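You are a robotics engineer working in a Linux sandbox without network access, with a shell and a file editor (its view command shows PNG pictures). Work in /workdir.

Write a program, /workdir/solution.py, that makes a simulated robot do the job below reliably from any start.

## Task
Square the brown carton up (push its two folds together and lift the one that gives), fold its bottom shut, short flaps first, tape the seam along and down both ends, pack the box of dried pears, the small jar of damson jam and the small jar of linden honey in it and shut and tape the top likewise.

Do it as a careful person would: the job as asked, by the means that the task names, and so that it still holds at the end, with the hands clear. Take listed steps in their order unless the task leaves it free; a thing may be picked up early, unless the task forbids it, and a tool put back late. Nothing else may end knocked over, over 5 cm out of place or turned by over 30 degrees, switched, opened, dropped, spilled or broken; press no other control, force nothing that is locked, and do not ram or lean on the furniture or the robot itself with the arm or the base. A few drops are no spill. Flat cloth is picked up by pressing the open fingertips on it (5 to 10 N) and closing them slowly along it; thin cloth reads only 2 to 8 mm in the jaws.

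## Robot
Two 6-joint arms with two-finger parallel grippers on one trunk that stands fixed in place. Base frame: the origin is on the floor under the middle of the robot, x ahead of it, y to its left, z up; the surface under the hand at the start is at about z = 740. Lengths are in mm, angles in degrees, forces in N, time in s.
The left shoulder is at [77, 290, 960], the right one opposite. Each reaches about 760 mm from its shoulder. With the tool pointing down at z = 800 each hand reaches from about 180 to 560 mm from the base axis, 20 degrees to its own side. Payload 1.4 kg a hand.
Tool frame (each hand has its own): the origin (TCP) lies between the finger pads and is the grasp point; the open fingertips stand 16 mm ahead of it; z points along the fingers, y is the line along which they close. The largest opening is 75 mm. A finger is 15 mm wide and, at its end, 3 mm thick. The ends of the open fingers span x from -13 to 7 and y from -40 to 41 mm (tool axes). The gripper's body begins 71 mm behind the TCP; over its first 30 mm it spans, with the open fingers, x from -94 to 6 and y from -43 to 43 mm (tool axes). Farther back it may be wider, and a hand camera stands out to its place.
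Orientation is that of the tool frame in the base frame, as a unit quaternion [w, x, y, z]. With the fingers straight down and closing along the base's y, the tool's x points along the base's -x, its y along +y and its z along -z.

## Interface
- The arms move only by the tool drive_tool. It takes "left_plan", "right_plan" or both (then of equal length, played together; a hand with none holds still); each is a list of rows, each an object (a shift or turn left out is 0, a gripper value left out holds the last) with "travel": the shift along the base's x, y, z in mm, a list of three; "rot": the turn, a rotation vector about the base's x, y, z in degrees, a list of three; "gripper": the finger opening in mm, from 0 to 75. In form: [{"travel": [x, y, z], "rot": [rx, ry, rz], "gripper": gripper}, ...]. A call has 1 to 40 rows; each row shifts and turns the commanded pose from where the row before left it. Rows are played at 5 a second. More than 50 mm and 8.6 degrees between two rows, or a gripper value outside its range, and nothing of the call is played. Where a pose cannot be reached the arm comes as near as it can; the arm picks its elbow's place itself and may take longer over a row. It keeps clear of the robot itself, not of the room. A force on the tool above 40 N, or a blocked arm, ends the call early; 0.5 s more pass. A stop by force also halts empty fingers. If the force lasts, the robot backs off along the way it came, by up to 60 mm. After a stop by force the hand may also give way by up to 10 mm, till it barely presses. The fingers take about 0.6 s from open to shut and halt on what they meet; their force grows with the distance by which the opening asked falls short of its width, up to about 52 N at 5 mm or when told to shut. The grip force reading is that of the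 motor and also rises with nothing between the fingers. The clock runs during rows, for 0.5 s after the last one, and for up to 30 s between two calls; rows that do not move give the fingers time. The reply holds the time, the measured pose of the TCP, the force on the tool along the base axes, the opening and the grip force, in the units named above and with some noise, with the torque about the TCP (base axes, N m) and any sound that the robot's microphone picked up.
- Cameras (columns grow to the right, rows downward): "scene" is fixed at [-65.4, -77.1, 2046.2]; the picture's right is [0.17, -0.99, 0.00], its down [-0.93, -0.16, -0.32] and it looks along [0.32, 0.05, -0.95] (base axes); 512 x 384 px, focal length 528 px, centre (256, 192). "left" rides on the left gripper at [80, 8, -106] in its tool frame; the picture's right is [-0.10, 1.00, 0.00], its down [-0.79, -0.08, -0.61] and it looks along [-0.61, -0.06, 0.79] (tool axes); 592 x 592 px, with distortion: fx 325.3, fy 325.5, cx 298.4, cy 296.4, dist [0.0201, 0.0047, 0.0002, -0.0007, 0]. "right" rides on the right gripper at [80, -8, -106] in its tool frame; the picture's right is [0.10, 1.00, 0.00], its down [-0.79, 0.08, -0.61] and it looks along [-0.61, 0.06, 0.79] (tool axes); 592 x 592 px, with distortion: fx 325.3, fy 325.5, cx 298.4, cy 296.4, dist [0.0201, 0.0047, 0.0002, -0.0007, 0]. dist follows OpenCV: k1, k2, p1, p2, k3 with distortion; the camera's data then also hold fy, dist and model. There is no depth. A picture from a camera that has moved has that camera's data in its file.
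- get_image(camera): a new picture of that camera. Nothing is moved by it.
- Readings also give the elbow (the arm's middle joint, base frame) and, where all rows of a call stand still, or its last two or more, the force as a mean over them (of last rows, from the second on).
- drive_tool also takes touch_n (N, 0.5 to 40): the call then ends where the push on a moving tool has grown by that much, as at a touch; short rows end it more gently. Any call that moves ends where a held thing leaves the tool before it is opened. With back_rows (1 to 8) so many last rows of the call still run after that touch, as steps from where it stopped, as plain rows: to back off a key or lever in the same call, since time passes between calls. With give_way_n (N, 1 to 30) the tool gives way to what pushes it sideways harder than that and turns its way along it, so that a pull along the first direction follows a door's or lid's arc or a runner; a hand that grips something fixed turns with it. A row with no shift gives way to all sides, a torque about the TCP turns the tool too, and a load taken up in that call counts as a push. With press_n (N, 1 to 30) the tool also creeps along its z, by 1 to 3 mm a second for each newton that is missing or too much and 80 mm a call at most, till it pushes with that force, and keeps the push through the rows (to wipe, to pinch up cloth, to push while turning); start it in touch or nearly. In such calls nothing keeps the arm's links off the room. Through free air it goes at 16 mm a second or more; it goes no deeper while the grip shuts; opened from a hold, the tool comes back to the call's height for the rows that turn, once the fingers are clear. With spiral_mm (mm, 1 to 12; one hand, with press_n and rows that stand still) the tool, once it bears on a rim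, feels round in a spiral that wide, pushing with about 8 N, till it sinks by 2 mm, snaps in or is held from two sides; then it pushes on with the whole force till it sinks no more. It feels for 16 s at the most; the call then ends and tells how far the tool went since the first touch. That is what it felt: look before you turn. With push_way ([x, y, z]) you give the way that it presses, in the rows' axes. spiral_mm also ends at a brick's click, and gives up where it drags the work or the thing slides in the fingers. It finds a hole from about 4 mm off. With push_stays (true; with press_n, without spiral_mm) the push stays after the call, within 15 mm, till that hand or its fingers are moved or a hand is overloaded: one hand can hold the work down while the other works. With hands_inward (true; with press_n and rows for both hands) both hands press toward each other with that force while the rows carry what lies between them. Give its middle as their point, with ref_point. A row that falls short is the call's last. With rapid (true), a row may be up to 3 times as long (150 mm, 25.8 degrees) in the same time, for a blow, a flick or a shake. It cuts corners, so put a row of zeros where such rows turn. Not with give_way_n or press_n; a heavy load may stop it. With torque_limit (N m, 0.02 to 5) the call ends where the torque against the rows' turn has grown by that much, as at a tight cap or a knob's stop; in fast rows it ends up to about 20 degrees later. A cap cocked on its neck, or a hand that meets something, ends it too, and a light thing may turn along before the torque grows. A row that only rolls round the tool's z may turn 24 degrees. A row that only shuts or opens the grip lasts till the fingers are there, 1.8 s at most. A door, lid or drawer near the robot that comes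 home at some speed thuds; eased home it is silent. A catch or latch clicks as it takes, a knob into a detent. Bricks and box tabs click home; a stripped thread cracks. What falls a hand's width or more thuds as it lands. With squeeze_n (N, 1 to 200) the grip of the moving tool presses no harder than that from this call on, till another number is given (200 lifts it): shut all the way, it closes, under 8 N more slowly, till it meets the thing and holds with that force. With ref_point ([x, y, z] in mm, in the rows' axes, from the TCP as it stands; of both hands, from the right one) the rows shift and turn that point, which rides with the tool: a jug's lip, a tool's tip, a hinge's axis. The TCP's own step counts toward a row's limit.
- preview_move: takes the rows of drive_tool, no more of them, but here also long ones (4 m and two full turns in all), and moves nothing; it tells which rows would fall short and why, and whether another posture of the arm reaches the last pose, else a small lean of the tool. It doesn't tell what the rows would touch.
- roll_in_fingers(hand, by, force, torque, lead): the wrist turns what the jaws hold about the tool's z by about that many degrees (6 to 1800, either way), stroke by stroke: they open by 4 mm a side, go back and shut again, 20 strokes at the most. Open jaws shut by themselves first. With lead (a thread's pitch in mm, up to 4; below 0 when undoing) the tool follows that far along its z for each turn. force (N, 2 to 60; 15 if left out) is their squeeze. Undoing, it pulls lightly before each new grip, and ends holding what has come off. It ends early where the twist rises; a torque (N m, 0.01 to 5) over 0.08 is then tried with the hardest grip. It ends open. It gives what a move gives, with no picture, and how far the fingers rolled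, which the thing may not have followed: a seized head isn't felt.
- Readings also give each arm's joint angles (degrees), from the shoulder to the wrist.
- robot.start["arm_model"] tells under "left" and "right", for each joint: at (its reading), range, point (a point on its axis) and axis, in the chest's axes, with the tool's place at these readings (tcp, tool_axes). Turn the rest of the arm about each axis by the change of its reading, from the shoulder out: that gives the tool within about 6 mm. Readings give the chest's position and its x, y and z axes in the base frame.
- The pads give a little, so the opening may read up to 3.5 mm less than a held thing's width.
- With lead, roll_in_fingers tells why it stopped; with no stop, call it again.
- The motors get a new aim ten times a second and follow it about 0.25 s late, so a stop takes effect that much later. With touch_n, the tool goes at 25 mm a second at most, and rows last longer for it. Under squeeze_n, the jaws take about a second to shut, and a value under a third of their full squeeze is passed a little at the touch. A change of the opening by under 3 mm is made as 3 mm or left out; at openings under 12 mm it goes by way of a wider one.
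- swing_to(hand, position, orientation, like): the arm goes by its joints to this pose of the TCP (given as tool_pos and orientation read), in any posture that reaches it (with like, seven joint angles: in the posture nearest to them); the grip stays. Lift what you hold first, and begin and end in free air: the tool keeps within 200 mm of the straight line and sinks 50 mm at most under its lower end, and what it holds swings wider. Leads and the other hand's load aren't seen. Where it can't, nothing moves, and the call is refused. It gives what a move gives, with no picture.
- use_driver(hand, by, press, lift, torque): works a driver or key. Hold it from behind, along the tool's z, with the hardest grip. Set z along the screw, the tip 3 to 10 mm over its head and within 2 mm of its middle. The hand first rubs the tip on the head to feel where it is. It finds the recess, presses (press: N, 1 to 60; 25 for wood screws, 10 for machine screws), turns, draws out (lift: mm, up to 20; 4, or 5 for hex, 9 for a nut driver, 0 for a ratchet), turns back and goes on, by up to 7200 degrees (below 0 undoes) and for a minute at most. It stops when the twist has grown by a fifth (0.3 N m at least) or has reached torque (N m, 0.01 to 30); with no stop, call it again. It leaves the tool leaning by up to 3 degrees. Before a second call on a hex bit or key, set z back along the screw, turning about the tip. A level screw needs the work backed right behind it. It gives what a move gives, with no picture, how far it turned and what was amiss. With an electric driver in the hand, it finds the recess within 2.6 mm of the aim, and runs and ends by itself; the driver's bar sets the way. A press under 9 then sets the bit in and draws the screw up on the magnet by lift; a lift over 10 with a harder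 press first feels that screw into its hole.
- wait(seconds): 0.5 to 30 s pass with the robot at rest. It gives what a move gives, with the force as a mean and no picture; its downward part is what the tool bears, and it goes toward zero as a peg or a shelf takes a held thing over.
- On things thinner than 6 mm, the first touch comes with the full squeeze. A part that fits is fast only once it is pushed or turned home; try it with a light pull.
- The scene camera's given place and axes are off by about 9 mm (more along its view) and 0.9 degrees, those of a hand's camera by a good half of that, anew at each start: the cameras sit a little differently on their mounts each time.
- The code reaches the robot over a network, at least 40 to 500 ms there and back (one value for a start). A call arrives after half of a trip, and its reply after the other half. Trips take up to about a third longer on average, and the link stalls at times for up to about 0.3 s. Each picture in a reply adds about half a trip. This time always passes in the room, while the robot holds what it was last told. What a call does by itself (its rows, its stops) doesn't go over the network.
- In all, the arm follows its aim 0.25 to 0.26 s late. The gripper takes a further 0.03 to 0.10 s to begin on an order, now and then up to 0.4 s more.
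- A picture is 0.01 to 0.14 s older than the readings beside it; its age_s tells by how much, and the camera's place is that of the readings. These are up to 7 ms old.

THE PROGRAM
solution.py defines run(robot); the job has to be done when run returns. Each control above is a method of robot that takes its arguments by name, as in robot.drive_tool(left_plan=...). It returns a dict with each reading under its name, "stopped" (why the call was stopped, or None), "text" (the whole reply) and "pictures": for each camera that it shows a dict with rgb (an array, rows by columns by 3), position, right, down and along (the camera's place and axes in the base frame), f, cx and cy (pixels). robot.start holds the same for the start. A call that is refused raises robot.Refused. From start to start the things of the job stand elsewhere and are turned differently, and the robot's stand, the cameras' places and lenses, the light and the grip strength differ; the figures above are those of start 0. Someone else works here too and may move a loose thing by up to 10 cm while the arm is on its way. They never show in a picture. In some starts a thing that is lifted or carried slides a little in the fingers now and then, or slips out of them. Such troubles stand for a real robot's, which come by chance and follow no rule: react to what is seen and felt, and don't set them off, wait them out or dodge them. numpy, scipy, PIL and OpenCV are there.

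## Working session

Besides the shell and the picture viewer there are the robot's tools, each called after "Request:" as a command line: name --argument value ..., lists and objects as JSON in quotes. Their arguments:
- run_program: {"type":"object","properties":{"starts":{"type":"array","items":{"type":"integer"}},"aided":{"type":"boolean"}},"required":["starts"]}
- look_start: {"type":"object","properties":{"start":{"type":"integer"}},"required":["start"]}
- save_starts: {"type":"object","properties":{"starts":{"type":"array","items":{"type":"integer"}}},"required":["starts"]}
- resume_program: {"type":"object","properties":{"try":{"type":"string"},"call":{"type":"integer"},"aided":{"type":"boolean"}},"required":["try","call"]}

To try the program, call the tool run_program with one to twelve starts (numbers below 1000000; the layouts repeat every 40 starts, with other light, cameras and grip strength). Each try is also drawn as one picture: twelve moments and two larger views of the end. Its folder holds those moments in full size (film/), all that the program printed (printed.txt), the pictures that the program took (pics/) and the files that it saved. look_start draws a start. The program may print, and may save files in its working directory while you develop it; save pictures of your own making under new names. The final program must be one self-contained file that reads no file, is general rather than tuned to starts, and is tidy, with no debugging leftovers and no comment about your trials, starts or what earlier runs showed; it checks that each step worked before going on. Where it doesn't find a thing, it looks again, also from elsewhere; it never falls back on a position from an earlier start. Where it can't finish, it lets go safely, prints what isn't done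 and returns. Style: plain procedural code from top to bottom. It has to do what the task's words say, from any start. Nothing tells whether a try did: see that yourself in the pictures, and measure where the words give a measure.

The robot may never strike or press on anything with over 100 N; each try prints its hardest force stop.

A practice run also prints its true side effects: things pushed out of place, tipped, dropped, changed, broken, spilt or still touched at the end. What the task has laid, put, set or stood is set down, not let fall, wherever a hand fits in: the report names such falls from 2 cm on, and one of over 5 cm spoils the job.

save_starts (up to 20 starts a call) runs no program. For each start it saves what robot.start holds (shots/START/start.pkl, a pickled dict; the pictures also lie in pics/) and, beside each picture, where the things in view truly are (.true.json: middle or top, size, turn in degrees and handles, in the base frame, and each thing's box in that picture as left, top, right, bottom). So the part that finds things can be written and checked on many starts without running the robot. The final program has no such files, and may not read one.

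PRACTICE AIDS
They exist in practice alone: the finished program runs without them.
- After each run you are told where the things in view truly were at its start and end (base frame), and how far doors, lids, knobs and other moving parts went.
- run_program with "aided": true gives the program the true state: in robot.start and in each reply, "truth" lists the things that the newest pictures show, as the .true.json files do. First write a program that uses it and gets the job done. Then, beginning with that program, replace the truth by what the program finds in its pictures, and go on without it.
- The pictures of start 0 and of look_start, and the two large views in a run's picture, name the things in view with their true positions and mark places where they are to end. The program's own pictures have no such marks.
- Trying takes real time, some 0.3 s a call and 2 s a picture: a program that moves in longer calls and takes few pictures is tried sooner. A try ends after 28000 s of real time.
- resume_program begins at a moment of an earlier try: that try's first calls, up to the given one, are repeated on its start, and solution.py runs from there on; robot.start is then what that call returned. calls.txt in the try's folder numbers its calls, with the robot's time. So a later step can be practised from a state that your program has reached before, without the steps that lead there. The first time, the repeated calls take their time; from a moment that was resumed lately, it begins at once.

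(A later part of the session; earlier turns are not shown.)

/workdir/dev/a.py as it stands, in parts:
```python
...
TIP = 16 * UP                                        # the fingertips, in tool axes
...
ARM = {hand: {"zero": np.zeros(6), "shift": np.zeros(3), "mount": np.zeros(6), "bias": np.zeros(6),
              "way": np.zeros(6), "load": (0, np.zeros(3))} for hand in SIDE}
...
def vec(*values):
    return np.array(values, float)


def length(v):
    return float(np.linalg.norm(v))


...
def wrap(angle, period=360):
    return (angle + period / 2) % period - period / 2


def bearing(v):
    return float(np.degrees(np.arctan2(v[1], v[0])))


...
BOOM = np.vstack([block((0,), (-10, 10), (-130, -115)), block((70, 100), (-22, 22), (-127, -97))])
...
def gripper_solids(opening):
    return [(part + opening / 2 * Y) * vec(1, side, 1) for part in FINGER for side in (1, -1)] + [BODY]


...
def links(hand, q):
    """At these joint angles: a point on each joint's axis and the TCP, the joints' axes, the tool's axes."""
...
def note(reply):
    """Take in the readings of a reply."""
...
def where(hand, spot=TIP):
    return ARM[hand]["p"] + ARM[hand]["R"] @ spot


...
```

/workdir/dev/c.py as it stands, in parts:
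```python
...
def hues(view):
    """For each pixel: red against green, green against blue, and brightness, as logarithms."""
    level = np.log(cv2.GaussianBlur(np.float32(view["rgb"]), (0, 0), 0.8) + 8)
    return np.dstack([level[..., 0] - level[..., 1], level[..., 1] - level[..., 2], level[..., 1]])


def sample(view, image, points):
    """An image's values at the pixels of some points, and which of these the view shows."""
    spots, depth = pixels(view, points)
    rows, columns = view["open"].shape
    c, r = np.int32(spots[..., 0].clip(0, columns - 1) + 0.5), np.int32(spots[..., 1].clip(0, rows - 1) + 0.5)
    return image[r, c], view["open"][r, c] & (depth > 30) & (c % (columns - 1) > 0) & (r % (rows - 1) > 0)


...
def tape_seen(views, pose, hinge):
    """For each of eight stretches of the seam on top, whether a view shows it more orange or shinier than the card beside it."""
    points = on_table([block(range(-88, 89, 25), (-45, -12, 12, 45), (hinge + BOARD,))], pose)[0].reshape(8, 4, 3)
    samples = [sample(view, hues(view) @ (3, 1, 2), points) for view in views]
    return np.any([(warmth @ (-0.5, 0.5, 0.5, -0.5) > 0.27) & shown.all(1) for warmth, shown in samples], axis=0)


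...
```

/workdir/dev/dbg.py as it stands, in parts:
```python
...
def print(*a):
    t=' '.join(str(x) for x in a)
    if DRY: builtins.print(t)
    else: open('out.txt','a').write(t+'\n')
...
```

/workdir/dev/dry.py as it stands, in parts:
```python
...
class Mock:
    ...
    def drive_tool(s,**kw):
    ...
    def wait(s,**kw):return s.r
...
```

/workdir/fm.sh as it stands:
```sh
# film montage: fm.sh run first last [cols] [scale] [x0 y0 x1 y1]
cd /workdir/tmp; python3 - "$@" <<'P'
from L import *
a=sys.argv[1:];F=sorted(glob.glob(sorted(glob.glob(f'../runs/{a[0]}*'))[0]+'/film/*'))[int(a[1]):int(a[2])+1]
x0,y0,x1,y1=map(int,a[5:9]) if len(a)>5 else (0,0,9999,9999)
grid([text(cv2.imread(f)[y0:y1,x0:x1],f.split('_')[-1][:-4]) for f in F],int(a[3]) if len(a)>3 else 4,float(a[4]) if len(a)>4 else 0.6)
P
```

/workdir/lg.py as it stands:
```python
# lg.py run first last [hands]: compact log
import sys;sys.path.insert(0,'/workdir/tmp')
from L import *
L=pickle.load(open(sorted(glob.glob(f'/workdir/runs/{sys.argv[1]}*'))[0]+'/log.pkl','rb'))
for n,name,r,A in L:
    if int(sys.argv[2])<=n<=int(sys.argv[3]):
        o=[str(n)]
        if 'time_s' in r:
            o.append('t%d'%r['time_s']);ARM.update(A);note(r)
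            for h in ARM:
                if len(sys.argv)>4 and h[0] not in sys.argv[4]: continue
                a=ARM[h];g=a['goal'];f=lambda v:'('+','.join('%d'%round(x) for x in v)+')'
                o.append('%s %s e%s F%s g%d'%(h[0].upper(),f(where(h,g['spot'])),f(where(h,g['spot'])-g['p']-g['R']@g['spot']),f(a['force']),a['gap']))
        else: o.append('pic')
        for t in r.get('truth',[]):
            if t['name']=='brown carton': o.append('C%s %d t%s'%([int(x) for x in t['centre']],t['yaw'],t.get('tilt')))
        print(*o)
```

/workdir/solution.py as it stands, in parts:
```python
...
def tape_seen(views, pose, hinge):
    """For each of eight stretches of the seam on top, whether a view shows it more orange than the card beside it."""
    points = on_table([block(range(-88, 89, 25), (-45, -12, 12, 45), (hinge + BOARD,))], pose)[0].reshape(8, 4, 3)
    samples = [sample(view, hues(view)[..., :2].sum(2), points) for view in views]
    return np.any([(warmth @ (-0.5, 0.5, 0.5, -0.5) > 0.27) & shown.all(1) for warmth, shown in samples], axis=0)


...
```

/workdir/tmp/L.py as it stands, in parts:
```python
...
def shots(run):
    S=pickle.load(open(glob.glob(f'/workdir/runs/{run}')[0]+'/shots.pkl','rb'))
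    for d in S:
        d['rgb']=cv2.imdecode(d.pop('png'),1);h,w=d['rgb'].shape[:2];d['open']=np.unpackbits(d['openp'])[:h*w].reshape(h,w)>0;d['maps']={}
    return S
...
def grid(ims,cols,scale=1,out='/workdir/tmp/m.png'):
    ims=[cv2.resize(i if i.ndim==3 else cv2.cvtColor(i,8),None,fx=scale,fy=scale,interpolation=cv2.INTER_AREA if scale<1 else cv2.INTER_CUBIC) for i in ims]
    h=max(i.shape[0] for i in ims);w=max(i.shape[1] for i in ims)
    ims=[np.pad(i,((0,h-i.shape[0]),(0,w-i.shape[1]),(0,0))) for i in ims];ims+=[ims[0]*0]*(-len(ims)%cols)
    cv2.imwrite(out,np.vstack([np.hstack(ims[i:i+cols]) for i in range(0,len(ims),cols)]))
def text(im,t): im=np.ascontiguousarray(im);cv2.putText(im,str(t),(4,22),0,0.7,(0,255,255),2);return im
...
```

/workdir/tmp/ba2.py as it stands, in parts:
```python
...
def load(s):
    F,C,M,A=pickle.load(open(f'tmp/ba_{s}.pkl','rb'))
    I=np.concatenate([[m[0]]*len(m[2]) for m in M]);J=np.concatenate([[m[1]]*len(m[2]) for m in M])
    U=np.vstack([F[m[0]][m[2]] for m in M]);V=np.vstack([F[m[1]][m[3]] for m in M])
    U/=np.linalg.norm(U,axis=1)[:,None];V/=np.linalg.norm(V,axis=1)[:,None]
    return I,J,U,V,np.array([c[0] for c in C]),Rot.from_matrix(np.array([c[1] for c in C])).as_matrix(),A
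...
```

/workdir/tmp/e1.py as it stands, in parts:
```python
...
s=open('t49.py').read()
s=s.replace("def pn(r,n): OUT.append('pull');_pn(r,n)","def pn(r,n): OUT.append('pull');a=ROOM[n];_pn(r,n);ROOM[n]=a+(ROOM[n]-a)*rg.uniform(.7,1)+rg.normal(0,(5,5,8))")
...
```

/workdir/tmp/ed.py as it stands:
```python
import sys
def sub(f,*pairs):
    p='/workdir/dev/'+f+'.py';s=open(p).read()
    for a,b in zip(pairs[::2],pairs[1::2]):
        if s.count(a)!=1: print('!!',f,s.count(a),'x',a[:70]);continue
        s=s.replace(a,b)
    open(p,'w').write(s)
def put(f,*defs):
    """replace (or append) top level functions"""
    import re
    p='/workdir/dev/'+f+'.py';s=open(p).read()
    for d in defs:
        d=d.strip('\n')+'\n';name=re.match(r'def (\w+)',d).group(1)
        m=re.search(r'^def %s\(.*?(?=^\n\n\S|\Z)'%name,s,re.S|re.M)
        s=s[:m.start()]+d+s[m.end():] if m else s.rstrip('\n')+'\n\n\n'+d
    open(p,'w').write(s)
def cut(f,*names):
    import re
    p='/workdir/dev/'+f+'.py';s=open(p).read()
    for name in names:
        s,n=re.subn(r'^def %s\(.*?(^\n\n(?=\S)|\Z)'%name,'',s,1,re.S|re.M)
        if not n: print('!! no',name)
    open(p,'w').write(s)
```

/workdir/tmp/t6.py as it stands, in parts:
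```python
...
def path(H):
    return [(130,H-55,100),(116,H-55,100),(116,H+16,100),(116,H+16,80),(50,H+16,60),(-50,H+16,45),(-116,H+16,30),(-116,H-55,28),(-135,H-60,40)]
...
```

```bash
cd /workdir/tmp && python3 - <<'E'
from ed import *
sub('c','''whether a view shows it more orange than the card beside it."""''','''whether a view shows it more orange or shinier than the card beside it."""''',
'samples = [sample(view, hues(view)[..., :2].sum(2), points) for view in views]','samples = [sample(view, hues(view) @ (3, 1, 2), points) for view in views]')
E
cd ..; python3 lg.py 080_start62 769 806 | grep -v pic | cut -c1-120; ./fm.sh 080_start10 9 11 3 0.7
```

```text
770 t1465 L (541,-58,865) e(-4,-2,-3) F(0,0,0) g0 R (246,-116,867) e(-4,8,-1) F(0,0,1) g0
771 t1466 L (539,-55,860) e(-6,0,-8) F(7,-5,1) g0 R (245,-122,864) e(-4,3,-4) F(1,2,0) g0
772 t1467 L (542,-55,866) e(-3,0,-2) F(-2,0,-2) g0 R (248,-124,867) e(-2,1,-1) F(2,4,0) g0
773 t1468 L (545,-56,870) e(0,-1,2) F(-1,0,-1) g0 R (248,-124,867) e(-1,1,-1) F(2,3,0) g0
774 t1477 L (447,67,876) e(6,-3,8) F(1,2,-2) g0 R (382,-223,869) e(-1,-2,1) F(0,0,0) g0
775 t1481 L (415,-30,825) e(0,0,1) F(-4,1,-2) g75 R (406,-100,821) e(-9,10,-3) F(0,-1,-2) g75
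776 t1482 L (415,-30,825) e(0,0,1) F(-5,0,-2) g75 R (407,-101,821) e(-8,9,-3) F(1,-1,-2) g75
779 t1487 L (553,-27,867) e(-4,-1,-1) F(-6,4,-3) g0 R (288,-162,864) e(-6,4,-4) F(1,-1,1) g0
780 t1488 L (558,-29,874) e(1,-4,6) F(-7,4,0) g0 R (292,-162,864) e(-2,4,-4) F(2,2,0) g0
781 t1489 L (555,-27,867) e(-2,-2,-1) F(0,0,2) g0 R (293,-164,866) e(-2,2,-2) F(2,2,1) g0
782 t1490 L (556,-26,867) e(-1,0,-1) F(-2,1,0) g0 R (292,-164,866) e(-2,1,-2) F(2,3,0) g0
783 t1498 L (407,69,868) e(2,-1,0) F(0,0,-2) g0 R (422,-223,869) e(0,-2,1) F(-1,2,-2) g0
784 t1502 L (413,-29,824) e(-2,1,0) F(-4,0,0) g75 R (405,-100,821) e(-10,10,-3) F(4,1,2) g74
785 t1503 L (413,-29,824) e(-2,1,0) F(-3,0,-1) g75 R (405,-101,821) e(-10,9,-3) F(4,1,2) g74
788 t1508 L (563,26,863) e(-2,-3,-5) F(-4,2,-1) g0 R (376,-192,866) e(-4,6,-2) F(0,1,1) g0
789 t1509 L (561,29,862) e(-4,0,-6) F(6,-2,0) g0 R (377,-195,866) e(-2,2,-2) F(2,2,0) g0
790 t1511 L (561,29,862) e(-4,0,-6) F(1,-1,-1) g0 R (379,-196,865) e(-1,2,-3) F(3,2,0) g0
791 t1512 L (565,29,868) e(0,-1,0) F(6,-2,1) g0 R (379,-198,867) e(-1,0,-1) F(3,2,1) g0
792 t1521 L (356,52,866) e(4,-4,-2) F(-1,0,-2) g0 R (482,-210,861) e(2,-3,-7) F(-1,2,-1) g0
793 t1521 L (355,53,874) e(3,-3,6) F(0,0,-1) g0 R (481,-210,870) e(1,-3,2) F(0,0,-2) g0
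794 t1525 L (415,-30,825) e(0,0,1) F(-5,0,-3) g75 R (407,-103,820) e(-8,7,-4) F(3,1,2) g74
795 t1527 L (415,-30,825) e(0,0,1) F(-5,0,-3) g75 R (404,-103,818) e(-11,7,-6) F(3,1,2) g74
798 t1532 L (383,74,870) e(-3,0,2) F(0,-1,1) g0 R (423,-214,867) e(-5,6,-1) F(0,0,2) g0
799 t1533 L (384,73,866) e(-1,-1,-2) F(0,0,1) g0 R (424,-218,865) e(-5,3,-3) F(3,1,0) g0
800 t1534 L (384,73,866) e(-1,-1,-2) F(-1,0,1) g0 R (426,-220,865) e(-2,0,-3) F(4,2,0) g0
801 t1535 L (384,73,866) e(-1,-1,-2) F(1,0,0) g0 R (425,-220,865) e(-3,0,-3) F(4,1,0) g0
802 t1542 L (297,17,868) e(1,-7,0) F(1,0,-2) g0 R (534,-159,871) e(3,0,3) F(0,1,-3) g0
803 t1546 L (413,-31,825) e(-2,-1,1) F(-4,0,-2) g75 R (407,-99,825) e(-8,11,1) F(2,1,1) g75
804 t1548 L (414,-31,825) e(-1,-1,1) F(-4,1,-1) g75 R (407,-100,824) e(-8,10,0) F(2,0,2) g75
```

View /workdir/tmp/m.png

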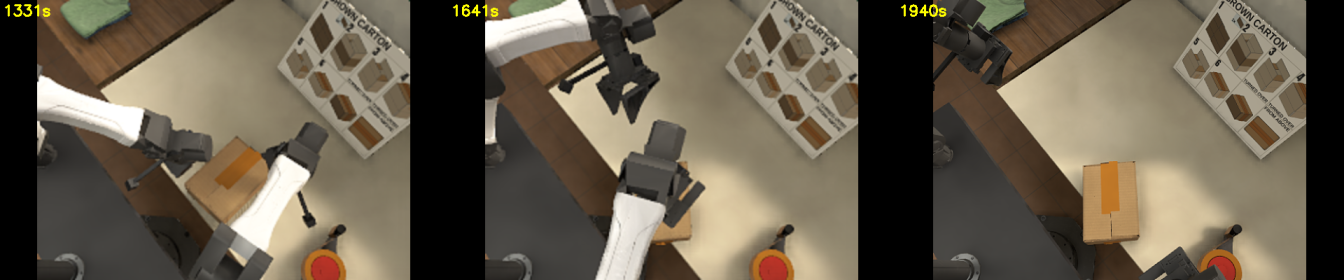

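```bash
cd /workdir/tmp; cat > t63.py <<'E'
from L import *
import re
def parts(h,q,o):
    P,_,R=links(h,q);d={n:np.linspace(P[i],P[i+1],14) for n,i in(('up',1),('fore',2),('w4',3),('w5',4))}
    d['grip']=np.vstack([(s[:,None]+s).reshape(-1,3)/2 for s in gripper_solids(o)])@R.T+P[-1];d['cam']=(BOOM[:,None]+BOOM).reshape(-1,3)/2@R.T+P[-1];return d
ok={};seen=set()
for d in sorted(glob.glob('../runs/07[4-9]_*')+glob.glob('../runs/080_*')):
    if not os.path.exists(d+'/log.pkl'): continue
    L=pickle.load(open(d+'/log.pkl','rb'))
    for n,name,r,A in L:
        if 'time_s' not in r: continue
        p={h:parts(h,np.delete(vec(*r[h+'_joint angles']),2),r[h+'_opening']) for h in ARM}
        D=sorted((round(cdist(a,b).min()),i,j) for i,a in p['left'].items() for j,b in p['right'].items())
        if 'other arm' in r['text']:
            if (d,D[0][0]//8) not in seen: print(d[8:],n,*['%d:%s-%s'%x for x in D[:4]])
            seen.add((d,D[0][0]//8))
        for x,i,j in D: k=tuple(sorted((i,j)));ok[k]=min(ok.get(k,999),x)
print(sorted((v,'-'.join(k)) for k,v in ok.items())[:14])
E
python3 t63.py; grep -n "^def find_standing" -A16 ../dev/c.py | cut -d- -f2-; grep -n "^def search" -A52 ../dev/c.py | cut -d- -f2-; grep -E "^(GUN|LID|PEARS|GOODS|BOX|BOARD)" -A1 ../dev/c.py; cat t56.py
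```

```text
076_start0 270 64:cam-grip 71:up-grip 75:fore-grip 99:grip-grip
076_start11 336 57:up-grip 98:fore-grip 107:cam-grip 132:up-w5
076_start25 305 53:up-grip 96:cam-grip 110:fore-grip 125:up-w5
076_start36 287 53:up-grip 117:fore-grip 119:cam-grip 127:up-w5
076_start8 296 59:up-grip 83:cam-grip 122:fore-grip 130:up-w5
079_start5 877 65:grip-cam 73:grip-grip 103:grip-fore 114:grip-w5
079_start5 899 62:grip-cam 76:grip-grip 96:grip-fore 111:grip-w5
080_start81 376 31:cam-grip 58:grip-grip 111:cam-w5 112:w4-grip
080_start81 400 79:grip-grip 108:grip-cam 123:grip-fore 129:w4-fore
080_start81 425 67:grip-grip 96:grip-cam 108:grip-w5 115:grip-fore
[(20, 'cam-grip'), (23, 'grip-grip'), (53, 'grip-up'), (68, 'cam-w5'), (73, 'fore-grip'), (86, 'grip-w4'), (86, 'grip-w5'), (87, 'cam-cam'), (94, 'cam-w4'), (113, 'fore-w4'), (118, 'fore-fore'), (120, 'fore-w5'), (125, 'up-w5'), (128, 'cam-fore')]
227:def find_standing(views, guess, flaps, upright):
    """The pose of the standing carton, from guesses of it and of the angles of its upper flaps."""
    def shape(x):
        return on_table(standing_solids(x[4:].clip(-40, 90), upright, x[3]), x)

    views, shear = [against_table(view) for view in views], 0 if upright else 4
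    x, share = fit(views, "card", shape, (*guess, 90, *flaps), (12, 12, 5, shear, 0, 0, 0, 0))
    x, share = fit(views, "card", shape, x, (0, 0, 0, 0, 10, 10, 10, 10))
    x, share = fit(views, "card", shape, x, (3, 3, 2, shear, 0, 0, 0, 0))
    dbg_fit('standing',x,share)
    return x[:3] if share > 0.85 else None


def flap_angles(views, pose, hinge):
    """How far the right and the left long flap are folded in: the angles at which their rims lie on edges in the views."""
    angles = np.arange(-20, 93, 2)
    rim = np.vstack([block(range(-90, 91, 10), (2,), (70,)), block((-98, 98), (2,), range(30, 70, 8))])
78:def search(views, colour, solids, turns, allowed):
    """The rough pose on the table where these solids of a colour fit best; `allowed` picks among places."""
    votes = plan_view(views, colour, TABLE + max(solid[:, 2].max() for solid in solids) - 4)
    grid, best = table_grid(TABLE), []
    for angle in turns:
        stamp = np.zeros((121, 121), np.float32)
        for solid in placed(solids, 0, turn(UP, angle)):
            cv2.fillConvexPoly(stamp, cv2.convexHull(np.int32(solid[:, 1::-1] * 4 + 960)), 1, shift=4)
        ring = cv2.dilate(stamp, np.ones((15, 15))) - cv2.dilate(stamp, np.ones((7, 7)))
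        score = cv2.filter2D(votes, -1, stamp / stamp.sum()) - cv2.filter2D(votes.clip(0), -1, ring / ring.sum())
        score[~allowed(grid)] = -9
        best.append((score.max(), *grid.reshape(-1, 3)[score.argmax(), :2], angle))
    return vec(*max(best)[1:])


def fit(views, colour, shape, guess, steps):
    """Vary a shape's numbers until its outline covers a colour best; gives them and the share of it with that colour."""
    x, crops = vec(*guess), []
    reach = (np.vstack(shape(x))[:, None] + block((-50, 50), (-50, 50), (-10, 30))).reshape(-1, 3)
    for view in views:
        c, r, width, height = cv2.boundingRect(outline(view, [reach]))
        if width > 10 and height > 10:
            sure, shown = (np.float32(image[r:r + height, c:c + width]) for image in (tint(view, colour), view["open"]))
            around = cv2.blur(sure * shown, (25, 25)) / (cv2.blur(shown, (25, 25)) + 1e-3)
            crops.append((view, (c, r), np.dstack([(sure - 0.15 - 0.7 * around) * shown, sure * shown, shown])))

    def cover(x):
        solids, total = shape(x), np.zeros(3)
        for view, corner, layers in crops:
            mask = outline(view, solids, corner, layers.shape[:2])
            total += np.array(cv2.mean(layers, mask)[:3]) * cv2.countNonZero(mask)
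        return total

    ways = np.diag(steps)[np.flatnonzero(steps)]
    for scale in (1.5, -1, 0.5):
        simplex = scale * np.eye(len(ways) + 1, len(ways), -1)
        x = x + minimize(lambda y: -cover(x + y @ ways)[0], simplex[0], method="Nelder-Mead",
                         options={"initial_simplex": simplex, "xatol": 0.05, "fatol": np.inf, "maxfev": 400}).x @ ways
    best = cover(x)
    return x, best[1] / (best[2] + 30)


def carton_solids(corner=90, upper=(0, 0, 0, 0), lower=(0, 0, 0, 0)):
    """The carton's walls and flaps round its middle, x along the seam and z through the tube.

    `corner` is the angle between the walls; the flaps' angles go round from the long one at -y."""
    lean = 70 * turn(UP, corner) @ X
    corners, solids = [-100 * X - lean, 100 * X - lean, 100 * X + lean, -100 * X + lean], []
    for i in range(4):
        a, b, half = corners[i], corners[(i + 1) % 4], (50.5, 46.5)[i % 2]
        along = unit(b - a)
        out = vec(along[1], -along[0], 0)
        solids.append(a + block((0, length(b - a)), (0, BOARD), (-half, half)) @ [along, out, UP])
BOARD = 3.7
LID = [drum(22.5, 60, 72)]
PEARS = [block((-50, 50), (-22.5, 22.5), (0, 60))]
BOX = "box of dried pears"
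GOODS = {BOX: ("green", PEARS), "jar of damson jam": ("red", LID), "jar of linden honey": ("yellow", LID)}
GUN = [block((-153, -23), (-29, -7), (14, 44)), drum(38, 53, 54) + vec(38, 7.5, 0)]  # its red handle and hub
ROOM = {"white": {}, "clear": TABLE + 130}
from W import *
import L
def f(work,dx,dy,dyaw,up):
    reset(work,work+142);ROOM['carton']=vec(work+dx,-70+dy,125-360*up+dyaw)
    def ls(r,u,fl,g=None):
        g=ROOM['carton'] if g is None else g;look(r, spot_of(g, 0.8 * HINGE[u] * UP), 420, 56, None, -20, TABLE + HINGE[u] + 100);return g
    L.look_standing=ls;turn_carton(Ideal(),up,work_pose())
ALL[0]=1
sweep(f,list(itertools.product((385,429),(-15,15),(-20,10),(-8,8),(True,))))
```

```bash
cd /workdir && awk '/MARK m4/{p=1} p' runs/080_start81/out.txt | grep -E "standing|line" | cut -c1-110; python3 lg.py 080_start81 372 400 | grep -v pic | sed -e 's/ e([^)]*) F([^)]*)//g' | awk 'NR<9 || NR>20'; awk '/MARK m5/{p=1} p' runs/080_start7/out.txt | grep -E "standing|line|flip|!" | head -8| cut -c1-110;  python3 lg.py 080_start7 425 440 | grep -v pic | cut -d' ' -f1,3-6,8-11
```

```text
352 standing [418 -73 130  88] 0.98  
363 standing [ 463 -116  104   87] 0.97  
372 standing [414 -74  39  88] 0.97  
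376 tape line 1552 turn_carton line 1257 steer line 1099 go line 288 L e0,0,0 F-5,6,1 g0 R e0,0,0 F-2,-5,4 g0 
393 standing [399 -78  25 108] 0.90  
400 tape line 1552 turn_carton line 1257 steer line 1098 travel line 771 L e0,0,0 F-1,4,-2 g0 R e0,-1,2 F-7,-3
417 standing [402 -83  22 114] 0.92  
425 tape line 1552 turn_carton line 1257 steer line 1098 travel line 771 L e0,0,0 F-3,5,-2 g0 R e-3,-1,-5 F-6,
373 t736 L (442,15,934) g0 R (382,-167,936) g0
374 t737 L (444,20,932) g0 R (382,-167,935) g0
375 t738 L (445,19,934) g0 R (382,-167,935) g0
376 t745 L (513,-63,913) g0 R (310,-87,916) g0
377 t746 L (512,-65,913) g0 R (310,-86,916) g0
378 t748 L (510,-67,913) g20 R (309,-86,916) g0
379 t749 L (511,-66,913) g20 R (309,-86,916) g0
380 t750 L (510,-67,914) g20 R (310,-86,916) g0
395 t777 L (285,338,964) g75 R (421,-116,878) g74
396 t778 L (289,337,967) g75 R (421,-116,879) g74
397 t779 L (289,338,968) g75 R (421,-115,879) g74
398 t784 L (290,338,968) g75 R (498,-92,933) g0
399 t785 L (290,338,968) g75 R (495,-91,936) g0
400 t788 L (289,-60,938) g0 R (495,-91,937) g0
409 standing [417 -78 -58  90] 0.97  
423 standing [421 -64 -96  88] 0.97  
443 standing [406 -73 -82  90] 0.96  
448 standing [407 -73 -82  90] 0.94  
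466 standing [403 -75 -82  90] 0.95  
484 standing [404 -75 -82  90] 0.95  
502 standing [404 -75 -82  90] 0.95  
520 standing [404 -75 -82  90] 0.95  
425 L (433,62,811) e(0,0,-2) F(-1,0,-3) R (405,-184,809) e(-4,5,-4) F(2,-2,-2)
426 L (433,62,811) e(0,0,-2) F(0,0,-2) R (405,-187,813) e(-4,2,0) F(2,-2,-2)
427 L (433,62,811) e(0,0,-2) F(0,0,-2) R (404,-188,812) e(-5,1,-1) F(3,-1,-2)
428 L (431,46,814) e(0,0,1) F(1,1,2) R (405,-172,816) e(-5,1,3) F(2,-2,-3)
429 L (432,41,814) e(1,1,1) F(1,5,0) R (408,-168,816) e(-4,-1,3) F(2,-7,-2)
430 L (433,40,814) e(1,0,1) F(0,9,3) R (409,-168,816) e(-3,-1,3) F(1,-10,-1)
431 L (432,41,886) e(1,1,-4) F(4,9,-3) R (411,-168,891) e(-1,-1,1) F(-2,-9,-2)
432 L (427,36,886) e(-4,-4,-4) F(4,3,-2) R (404,-163,890) e(-7,5,0) F(2,-6,-1)
433 L (422,33,886) e(-9,-7,-4) F(3,2,-4) R (408,-162,894) e(-3,5,4) F(-2,-1,0)
434 L (428,34,883) e(-3,-6,3) F(-4,4,0) R (403,-157,891) e(-8,10,11) F(4,-5,0)
435 L (423,34,858) e(-8,-6,0) F(-1,4,1) R (402,-157,868) e(-9,11,10) F(-4,-2,2)
436 L (423,34,844) e(-8,-6,0) F(-1,4,1) R (402,-158,854) e(-9,9,10) F(-1,-3,1)
437 L (427,36,843) e(-4,-4,-1) F(-1,1,1) R (406,-166,847) e(-5,1,3) F(0,-2,2)
438 L (434,66,847) e(0,-2,-1) F(0,-2,-2) R (405,-197,849) e(-3,-2,1) F(-2,4,1)
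439 L (433,67,951) e(-1,-1,1) F(-1,-1,-2) R (406,-197,950) e(-2,-2,0) F(0,0,-2)
440 L (420,-26,826) e(-1,-3,2) F(-4,1,-2) R (412,-88,823) e(-9,15,-1) F(1,-1,-2)
```

```bash
cd /workdir && grep -h " flip " runs/079_*/out.txt | sed -e 's/ L e.*//' | cut -c1-120; cat > tmp/t61.py <<'E'
from L import *
ims=[text(v['rgb'][:,:,::-1].copy(),v['n']) for v in shots('080_start7') if v['n'] in(422,423,442,443)]
grid(ims,4,0.5)
for d in sorted(glob.glob('../runs/079_*')+glob.glob('../runs/080_*')):
    L=[x for x in pickle.load(open(d+'/log.pkl','rb')) if 'time_s' in x[2]];o=[]
    for n,name,r,A in L:
        if abs(length(A['left']['goal']['push'])-7)<.01 and abs(length(A['right']['goal']['push'])-7)<.01:
            ARM.update(A);note(r);o.append('%d(%d)'%(length(where('left')-where('right')),(r['left_wrist_force'][1]-r['right_wrist_force'][1])/2))
            dips=[(round(bearing(ARM[h]['R'][:,2])),round(-np.degrees(np.arcsin(ARM[h]['R'][2,2])))) for h in ARM]
    if o: print(d[8:],*o,dips)
E
cd tmp && python3 t61.py
```

```text
415 flip 180/121 180/121 180/121 179/194 -39/120 -17/113 -4/103 -13/84 -12/70 -11/68 0/52 0/52
420 flip 180/121 180/121 180/121 -178/197 -31/112 -10/109 -24/100 -15/79 -10/64 -8/63 0/52 0/52
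375 flip 180/121 180/121 180/122 178/193 13/89 11/86 0/74 0/63 0/56 0/54 0/52 0/52
440 flip 180/121 180/121 180/121 179/189 12/114 -9/111 13/105 4/83 2/68 3/66 0/52 0/52
523 flip 180/121 180/121 180/121 178/196 -99/157 -35/115 -13/101 -9/80 -8/66 -4/64 0/52 0/52
473 flip 180/121 180/122 180/122 179/196 -92/155 -33/117 -6/102 -8/80 -6/65 -6/64 0/52 0/52
079_start0 207(8) 206(7) 207(7) 207(5) 206(6) 207(6) [(-83, 12), (86, 16)]
079_start11 207(8) 206(7) 208(6) 206(5) 205(6) 207(6) [(-83, 8), (85, 16)]
079_start25 207(7) 207(7) 193(3) 190(2) 186(3) 189(3) [(-96, 24), (81, 15)]
079_start36 210(7) 210(7) 212(8) 212(5) 210(7) 212(7) [(-95, 29), (84, 16)]
079_start5 207(10) 207(8) 210(9) 208(7) 209(7) 209(8) [(-95, 16), (86, 16)]
079_start8 208(8) 208(9) 210(8) 207(6) 207(7) 207(8) [(-88, 11), (81, 15)]
080_start10 206(8) 207(6) 208(7) 207(5) 206(7) 206(6) [(-88, 12), (80, 15)]
080_start12 206(10) 206(7) 208(8) 207(6) 206(8) 207(7) [(-87, 12), (81, 16)]
080_start56 205(7) 206(7) 207(7) 205(5) 205(6) 205(6) [(-82, 12), (80, 16)]
080_start62 208(8) 209(7) 210(8) 209(5) 209(8) 210(8) [(-87, 13), (86, 16)]
080_start7 210(9) 210(9) 199(4) 195(1) 193(4) 191(3) [(-91, 8), (81, 16)]
080_start9 207(7) 206(7) 188(3) 183(1) 185(4) 181(2) [(-82, 16), (79, 15)]
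```

View /workdir/tmp/m.png

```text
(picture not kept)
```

```bash
cd /workdir; cat > tmp/t61.py <<'E'
from L import *
import re
rows=[]
for d in sorted(glob.glob('../runs/079_*')+glob.glob('../runs/080_*')):
    L={x[0]:x for x in pickle.load(open(d+'/log.pkl','rb'))};mk=0;last=None
    for l in open(d+'/out.txt'):
        if l.startswith('MARK'): mk=int(l.split()[1][1:]);last=None
        m=re.match(r'(\d+) standing \[(.*?)\]',l)
        if m and mk in(4,5,11) and not(mk==11 and '080' in d):
            n,p=int(m.group(1)),vec(*map(float,m.group(2).split()[:3]))
            if last and n-last[0]<15 and L[last[0]+1][2].get('left_opening',99)<5:
                k=max(range(last[0]+2,n-2),key=lambda i:L[i][2].get('time_s',0)-L[i-1][2].get('time_s',1e9));A=L[k][3]
                dips=[round(np.degrees(np.arctan2(-A[h]['goal']['R'][2,2],-A[h]['goal']['R'][2,0]))) for h in ARM]
                t=lambda A,h:A[h]['goal']['p']+A[h]['goal']['R']@TIP
                az=[round(bearing(t(B,'left')-t(B,'right'))) for B in(L[k-1][3],A)];mid=(t(A,'left')+t(A,'right'))/2
                e=vec(*(p-mid)[:2],p[2]-last[1][2]-wrap(az[1]-az[0])).round().astype(int);rows.append((mk==11,d[8:],dips,az,e))
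            last=(n,p)
for up in(0,1):
    R=[r for r in rows if r[0]==up];print(up,len(R),'good',sum(length(r[4])<13 for r in R),sorted({tuple(r[2]) for r in R if length(r[4])<13}))
    for r in R:
        if length(r[4])>=13: print(*r[1:])
E
cd tmp && python3 t61.py
```

```text
0 6 good 6 [(58, 74), (66, 74)]
1 5 good 0 []
079_start36 [58, 74] [69, 4] [ 20 -20  51]
079_start5 [66, 74] [93, 28] [ 33 -18  20]
079_start5 [58, 74] [79, 14] [ 53 -24  51]
079_start5 [58, 74] [66, 1] [ 53 -70 -30]
079_start8 [66, 74] [96, 31] [  9 -17   5]
```

```bash
cd /workdir/tmp && python3 - <<'E'
s=open('t61.py').read()
s=s.replace("n-last[0]<15 and L[last[0]+1][2].get('left_opening',99)<5:","n-last[0]<22 and (K:=[i for i in range(last[0]+1,n) if L[i][2].get('left_opening',99)<5 and L[i][2].get('right_opening',99)<5]):").replace("k=max(range(last[0]+2,n-2),key=lambda i:L[i][2].get('time_s',0)-L[i-1][2].get('time_s',1e9))","k=min(i for i in K if all(length(L[i][3][h]['goal']['p']-L[K[-1]][3][h]['goal']['p'])<1 for h in ARM))")
open('t61.py','w').write(s)
E
python3 t61.py
```

```text
0 74 good 26 [(9, 17), (13, 17), (17, 17), (30, 17), (74, 66), (74, 74)]
079_start0 [70, 74] [34, 94] [ 101 -183 -123]
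079_start0 [70, 74] [35, 94] [  98 -187 -124]
079_start0 [70, 74] [54, 97] [  90 -164  -86]
079_start11 [70, 74] [33, 94] [ 100 -178 -128]
079_start11 [70, 74] [30, 94] [ 104 -185 -130]
079_start11 [70, 74] [54, 97] [  85 -163  -87]
079_start25 [70, 74] [33, 90] [  88 -187 -123]
079_start25 [70, 74] [31, 90] [  86 -188 -126]
079_start25 [70, 74] [54, 93] [  78 -165  -82]
079_start36 [70, 74] [33, 94] [ 103 -181 -128]
079_start36 [70, 74] [30, 94] [ 103 -191 -132]
079_start36 [70, 74] [54, 97] [  94 -165  -83]
079_start5 [70, 74] [33, 94] [ 104 -185 -126]
079_start5 [70, 74] [33, 94] [ 105 -186 -127]
079_start5 [70, 74] [54, 97] [  90 -165  -85]
079_start8 [70, 74] [32, 94] [ 102 -187 -126]
079_start8 [70, 74] [32, 94] [ 105 -184 -128]
079_start8 [70, 74] [54, 97] [  94 -164  -86]
080_start10 [70, 74] [32, 94] [ 103 -184 -128]
080_start10 [70, 74] [31, 94] [ 101 -190 -130]
080_start10 [70, 74] [54, 97] [  95 -165  -83]
080_start12 [70, 74] [31, 94] [ 101 -186 -127]
080_start12 [70, 74] [31, 94] [ 103 -190 -129]
080_start12 [70, 74] [54, 97] [  94 -164  -80]
080_start3 [70, 74] [33, 94] [  99 -181 -127]
080_start3 [70, 74] [33, 94] [ 103 -185 -125]
080_start3 [70, 74] [93, 103] [  58 -152   -1]
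080_start45 [70, 74] [35, 94] [ 100 -180 -126]
080_start45 [70, 74] [33, 94] [ 103 -181 -127]
080_start56 [70, 74] [32, 95] [  99 -193 -132]
080_start56 [70, 74] [28, 94] [ 109 -191 -130]
080_start56 [70, 74] [54, 98] [  97 -166  -84]
080_start6 [70, 74] [31, 94] [ 100 -186 -127]
080_start6 [70, 74] [32, 94] [  98 -184 -128]
080_start6 [70, 74] [93, 103] [  61 -163   17]
080_start62 [70, 74] [31, 94] [  98 -184 -130]
080_start62 [70, 74] [29, 94] [  99 -190 -130]
080_start62 [70, 74] [54, 97] [  91 -164  -79]
080_start7 [70, 74] [36, 94] [  97 -183 -125]
080_start7 [70, 74] [33, 94] [ 100 -184 -127]
080_start7 [70, 74] [54, 97] [  92 -165  -81]
080_start7 [9, 17] [84, 84] [-15  -9  14]
080_start81 [70, 74] [33, 94] [ 146 -225  -87]
080_start81 [57, 76] [6, 7] [-13  -3 -15]
080_start9 [70, 74] [34, 94] [  99 -183 -126]
080_start9 [70, 74] [34, 94] [ 100 -185 -124]
080_start9 [70, 74] [54, 97] [  92 -165  -87]
080_start9 [21, 17] [84, 84] [19  1 -4]
1 23 good 3 [(74, 74)]
079_start0 [74, 74] [155, 90] [-22 -12  23]
079_start0 [70, 74] [48, 96] [  92 -175 -114]
079_start11 [70, 74] [29, 94] [ 100 -182 -129]
079_start11 [70, 74] [30, 94] [ 105 -201 -124]
079_start11 [74, 74] [150, 93] [-17 -14  21]
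079_start11 [70, 74] [93, 103] [  56 -154  -29]
079_start25 [70, 74] [29, 90] [  90 -185 -124]
079_start25 [74, 74] [95, 30] [  9 -18   4]
079_start36 [70, 74] [28, 94] [ 104 -182  -94]
079_start36 [70, 74] [66, 99] [  78 -168  -94]
079_start36 [58, 74] [69, 4] [ 20 -20  51]
079_start36 [70, 74] [105, 106] [  37 -180  -39]
079_start36 [70, 74] [93, 103] [  48 -171  -24]
079_start36 [70, 74] [93, 103] [  60 -155  -32]
079_start5 [70, 74] [28, 94] [ 133 -200 -111]
079_start5 [70, 74] [49, 96] [ 131 -183  -81]
079_start5 [58, 74] [79, 14] [ 53 -24  51]
079_start5 [58, 74] [66, 1] [ 53 -70 -30]
079_start8 [70, 74] [34, 94] [  99 -185 -128]
079_start8 [70, 74] [31, 94] [ 108 -197 -123]
```

```bash
cd /workdir; awk '/MARK m7/{p=1} p' runs/080_start9/out.txt | grep -E "line|!|MARK" | head -12| cut -c1-230;  python3 - <<'E'
import pickle
L=pickle.load(open(f'/workdir/runs/080_start9/log.pkl','rb'))
k=[i for i,x in enumerate(L) if 'joint 4' in x[2].get('text','')][0]
for n,name,r,A in L[k-2:k+12]:
    if 'time_s' in r: print(n,[round(x) for x in r['left_tool_pos']],r['left_opening'],[round(x) for x in r['left_joint angles']])
print(A['left']['zero'].round(1))
E
cat > tmp/t61.py <<'E'
from L import *
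ims=[text(v['rgb'][:,:,::-1].copy(),v['n']) for v in shots('080_start9') if 'lies_inside' in v['by']]
grid(ims,4,0.5)
E
cd tmp && python3 t61.py
```

```text
MARK m7 call 503 t=994 
   ! 525 heard: thud
   ! 535 stopped in row 1 (left hand): the force on the tool passed its limit at 122 N (the readings are from after the stop); the commanded pose is now the measured one
   ! 538 left hand out of reach, approached as far as the arm can: row 13 (row 13: joint 4 at its end (1 is at the shoulder); short by 3.0 mm and 4.0 degrees)
538 pack line 1639 lies_inside line 1628 look line 802 travel line 775 L e0,0,0 F-2,0,0 g75 R e1,-2,1 F0,0,-1 g75 
MARK m8 call 572 t=1100 
MARK m9 call 611 t=1159 
648 fold line 1392 crease_short line 1271 L e0,0,-1 F-3,0,-2 g75 R e-1,0,-1 F0,-1,-2 g0 
666 fold line 1392 crease_short line 1271 L e0,1,2 F-2,1,-1 g75 R e-1,2,-2 F0,0,1 g0 
685 fold line 1392 crease_short line 1271 L e0,1,-2 F-1,0,-2 g75 R e1,-1,-1 F-1,-1,1 g0 
536 [450, 73, 875] 56.2 [36, 42, 0, 70, 67, 90, -93]
537 [453, 71, 962] 56.2 [36, 43, 0, 50, 86, 90, -93]
538 [425, 97, 993] 74.9 [32, 38, 0, 50, 87, 85, -47]
539 [424, 97, 992] 74.9 [32, 38, 0, 50, 87, 85, -47]
540 [424, 97, 992] 74.9 [32, 38, 0, 50, 87, 85, -47]
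541 [423, 98, 991] 74.9 [32, 38, 0, 50, 87, 85, -47]
542 [287, 345, 983] 74.9 [-13, -16, 0, 117, 61, 86, -9]
543 [293, 346, 984] 74.9 [-13, -16, 0, 117, 60, 86, -9]
544 [293, 346, 984] 74.9 [-13, -16, 0, 117, 60, 86, -9]
545 [293, 346, 984] 74.9 [-13, -16, 0, 117, 60, 86, -9]
546 [290, 336, 988] 74.9 [-10, -17, 0, 117, 61, 86, -7]
547 [296, 337, 989] 74.9 [-10, -17, 0, 117, 60, 86, -7]
548 [296, 337, 989] 74.9 [-10, -17, 0, 117, 60, 86, -7]
549 [353, 186, 1019] 74.9 [-2, 16, 0, 92, 77, 47, 23]
[ 0.1 -0.2 -0.1 -0.6  1.6  2.9]
```

View /workdir/tmp/m.png

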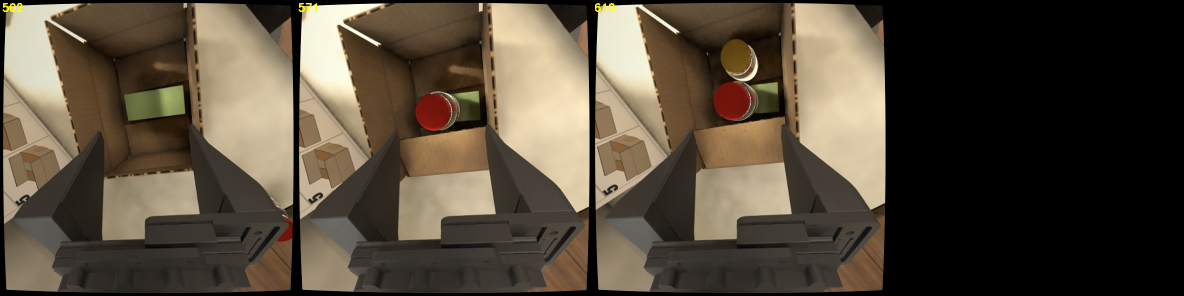

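```bash
cd /workdir && python3 lg.py 080_start9 519 537 l | grep -v pic; awk '/MARK m7/{p=1} p' runs/080_start9/out.txt | grep -E "standing" | head -2;  python3 lg.py 080_start10 470 484 l | grep -v pic; grep -h inside runs/079_*/out.txt | sed -e 's/^[0-9]* inside//' -e 's/\[[^]]*\]//' | tr -s ' ' | tr '\n' ';'
```

```text
519 t1024 L (444,73,990) e(-4,0,-5) F(-4,3,-5) g45
520 t1026 L (447,72,994) e(-1,-1,-1) F(-1,0,-4) g45
521 t1028 L (450,69,893) e(3,-4,26) F(-6,2,6) g45
522 t1029 L (446,64,869) e(-1,-8,2) F(-2,-1,3) g45
523 t1030 L (444,64,867) e(-3,-8,-1) F(1,-4,2) g45
524 t1031 L (448,69,865) e(0,-3,-2) F(3,-4,2) g45
525 t1033 L (449,83,813) e(2,10,-5) F(0,0,1) g45
526 t1034 L (449,80,810) e(1,7,-8) F(4,-3,1) g45
527 t1036 L (446,76,810) e(-1,4,-7) F(-1,0,-2) g45
528 t1037 L (446,73,814) e(-1,1,-3) F(2,0,-2) g45
529 t1038 L (449,77,797) e(2,5,35) F(1,-2,16) g45
530 t1040 L (449,77,796) e(2,5,34) F(0,-2,20) g45
531 t1041 L (449,77,796) e(2,5,34) F(-2,0,21) g45
532 t1042 L (450,77,796) e(3,4,33) F(-1,-1,21) g45
533 t1043 L (455,84,793) e(8,11,49) F(-2,1,26) g45
534 t1044 L (459,87,792) e(12,14,48) F(-3,1,26) g45
535 t1045 L (446,80,746) e(-1,7,2) F(-1,-1,4) g56
536 t1046 L (451,76,803) e(4,4,9) F(-1,0,-3) g56
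537 t1048 L (455,73,889) e(8,1,7) F(-5,3,-3) g56
507 standing [ 411   22 -125   90] 0.90  
552 standing [ 432   60 -124   90] 0.86  
470 t915 L (444,71,995) e(-5,-3,0) F(4,-2,0) g45
471 t916 L (447,70,997) e(-2,-3,2) F(-5,2,-5) g45
472 t917 L (447,71,997) e(-2,-3,2) F(-2,1,-2) g45
473 t918 L (448,73,996) e(0,-1,1) F(-4,2,-4) g45
474 t921 L (446,75,862) e(-2,3,-5) F(-5,2,-4) g45
475 t922 L (447,74,861) e(-1,1,-6) F(5,-4,0) g45
476 t923 L (447,74,862) e(-1,1,-6) F(3,-3,-2) g45
477 t924 L (448,73,869) e(0,0,1) F(4,-4,-1) g45
478 t926 L (449,73,822) e(1,0,5) F(0,0,0) g45
479 t927 L (445,75,816) e(-3,2,-2) F(-5,4,-3) g45
480 t928 L (448,73,819) e(0,0,1) F(-5,4,-4) g45
481 t930 L (451,71,765) e(3,-2,2) F(0,-1,-1) g45
482 t931 L (450,72,763) e(2,-1,1) F(0,0,-1) g45
483 t932 L (449,72,748) e(1,-1,3) F(1,-1,1) g45
484 t933 L (449,72,748) e(1,-1,4) F(-1,0,3) g45
 pears [ 1. -8. 34.] 0; n jam [-60.4 2.1 43. ] 0; honey [66.6 1.4 43. ] 0; pears [ -0.9 -12.4 34. ] 0; n jam [-65.9 2.2 43. ] 0; honey [64.9 0.8 43. ] 0; pears [-1.1 -9.5 34. ] 0; n jam [-55.3 12.8 43. ] 0; honey [60.8 4. 43. ] 0; pears [ 5.6 -6.4 34. ] 1; n jam [-60.3 1.7 44. ] 0; honey [69.7 5. 44. ] 0; pears [ 2.5 -11.1 34. ] 0; n jam [-62.2 3. 43. ] 0; honey [69.7 1.8 43. ] 0; pears [ -1.2 -13.4 34. ] 0; n jam [-61.6 -6.3 43. ] 0; honey [64. -1.9 43. ] 0;
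```

```bash
cd /workdir; cat > tmp/t61.py <<'E'
from L import *
for d in sorted(glob.glob('../runs/07[69]_*')+glob.glob('../runs/080_*')):
    L=[x for x in pickle.load(open(d+'/log.pkl','rb')) if 'time_s' in x[2]]
    S=[i for i,x in enumerate(L) if x[2].get('stopped') or 'out of reach' in x[2]['text']]
    for a,i,b in zip([0]+S,S,S[1:]+[len(L)]):
        if b-i>25 and i-a>25:
            f=lambda M,h:np.median([x[3][h]['aim'][0]-x[2][h+'_tool_pos'] for x in M if not x[3][h]['goal']['push'].any()],0).round().astype(int)
            print(d[8:],L[i][0],(L[i][2]['stopped'] or [l for l in L[i][2]['text'].split('\n') if 'out of' in l][0])[:50],*[(h[0],f(L[max(a+1,i-60):i],h).tolist(),f(L[i+1:min(b,i+60)],h).tolist()) for h in ARM])
E
cd tmp && python3 t61.py
```

```text
076_start0 194 stopped in row 7 (left hand): the held thing left  ('l', [0, 4, -3], [-3, 0, 8]) ('r', [0, 2, 0], [2, 2, 6])
076_start11 128 stopped in row 19 (right hand): the arm was blocke ('l', [0, 1, -2], [-1, 6, -1]) ('r', [2, 0, -2], [-1, -9, -1])
076_start36 184 stopped in row 20 (left hand): the held thing left ('l', [0, 1, 0], [-4, 1, 9]) ('r', [0, -2, -1], [8, -10, 2])
079_start36 192 stopped in row 20 (left hand): the held thing left ('l', [-1, 2, -1], [-2, 1, 14]) ('r', [-1, 0, 0], [7, -7, 3])
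079_start8 100 stopped in row 4 (left hand): the force on the too ('l', [0, 1, -1], [0, -5, 2]) ('r', [3, 0, 2], [1, 0, 0])
079_start8 673 stopped in row 21 (left hand): the held thing left ('l', [2, -3, 4], [-5, -2, 9]) ('r', [2, -3, 1], [6, -5, 1])
080_start3 200 stopped in row 20 (left hand): the held thing left ('l', [0, 0, 0], [-3, 0, 7]) ('r', [1, 0, 2], [6, -7, -3])
080_start3 385 stopped in row 21 (right hand): the held thing lef ('l', [1, 2, 2], [1, -5, 1]) ('r', [4, -5, 2], [0, 1, 0])
080_start44 249 stopped in row 21 (left hand): the held thing left ('l', [1, 3, 1], [-3, 1, 15]) ('r', [-1, 1, 0], [6, -8, -3])
080_start44 338 stopped in row 13 (right hand): the held thing lef ('l', [-2, 1, 13], [1, -2, 0]) ('r', [3, -8, -9], [1, 0, 0])
080_start56 562 stopped in row 5 (left hand): the held thing left  ('l', [2, 5, 4], [-2, 2, 1]) ('r', [-1, -6, 1], [1, -4, -2])
080_start6 341 stopped in row 24 (right hand): the held thing lef ('l', [1, 1, 3], [2, -5, 0]) ('r', [1, 1, -1], [0, 1, 2])
080_start62 204 stopped in row 20 (left hand): the held thing left ('l', [1, 0, 0], [-2, 1, 14]) ('r', [1, -2, -1], [10, -9, 1])
080_start7 187 stopped in row 20 (left hand): the held thing left ('l', [0, 2, 0], [-2, 0, 14]) ('r', [1, -1, -1], [8, -8, 1])
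```

```bash
cd /workdir; cat > solution.py <<'E'
def run(robot):
    def show(n,r): print(n,r['time_s'],r['left_tool_pos'],r['right_tool_pos'],r['left_opening'],r['stopped'])
    show('start',robot.start)
    r=robot.drive_tool(left_plan=[{"travel":[20,20,-20],"gripper":10}]*3,right_plan=[{"travel":[20,-20,-20]}]*3);show('drive',r)
    p=robot.preview_move(left_plan=[{"travel":[0,0,0]}]);print(list(p),p['text'][:500])
    r=robot.wait(seconds=1);show('wait',r)
    for k in range(2):
        s=robot.swing_to(hand='left',position=r['left_tool_pos'],orientation=r['left_orientation'],like=r['left_joint angles']);show('swing',s)
    print([l for l in s['text'].split('\n') if not l.startswith(('left_','right_','chest'))])
    for k in range(2):
        robot.drive_tool(left_plan=[{"travel":[-20,-20,20]}]*2+[{"travel":[20,20,-20]}]*2,right_plan=[{"travel":[-20,20,20]}]*2+[{"travel":[20,-20,-20]}]*2)
        show('again',robot.wait(seconds=1))
E
```

```text
(no output)
```

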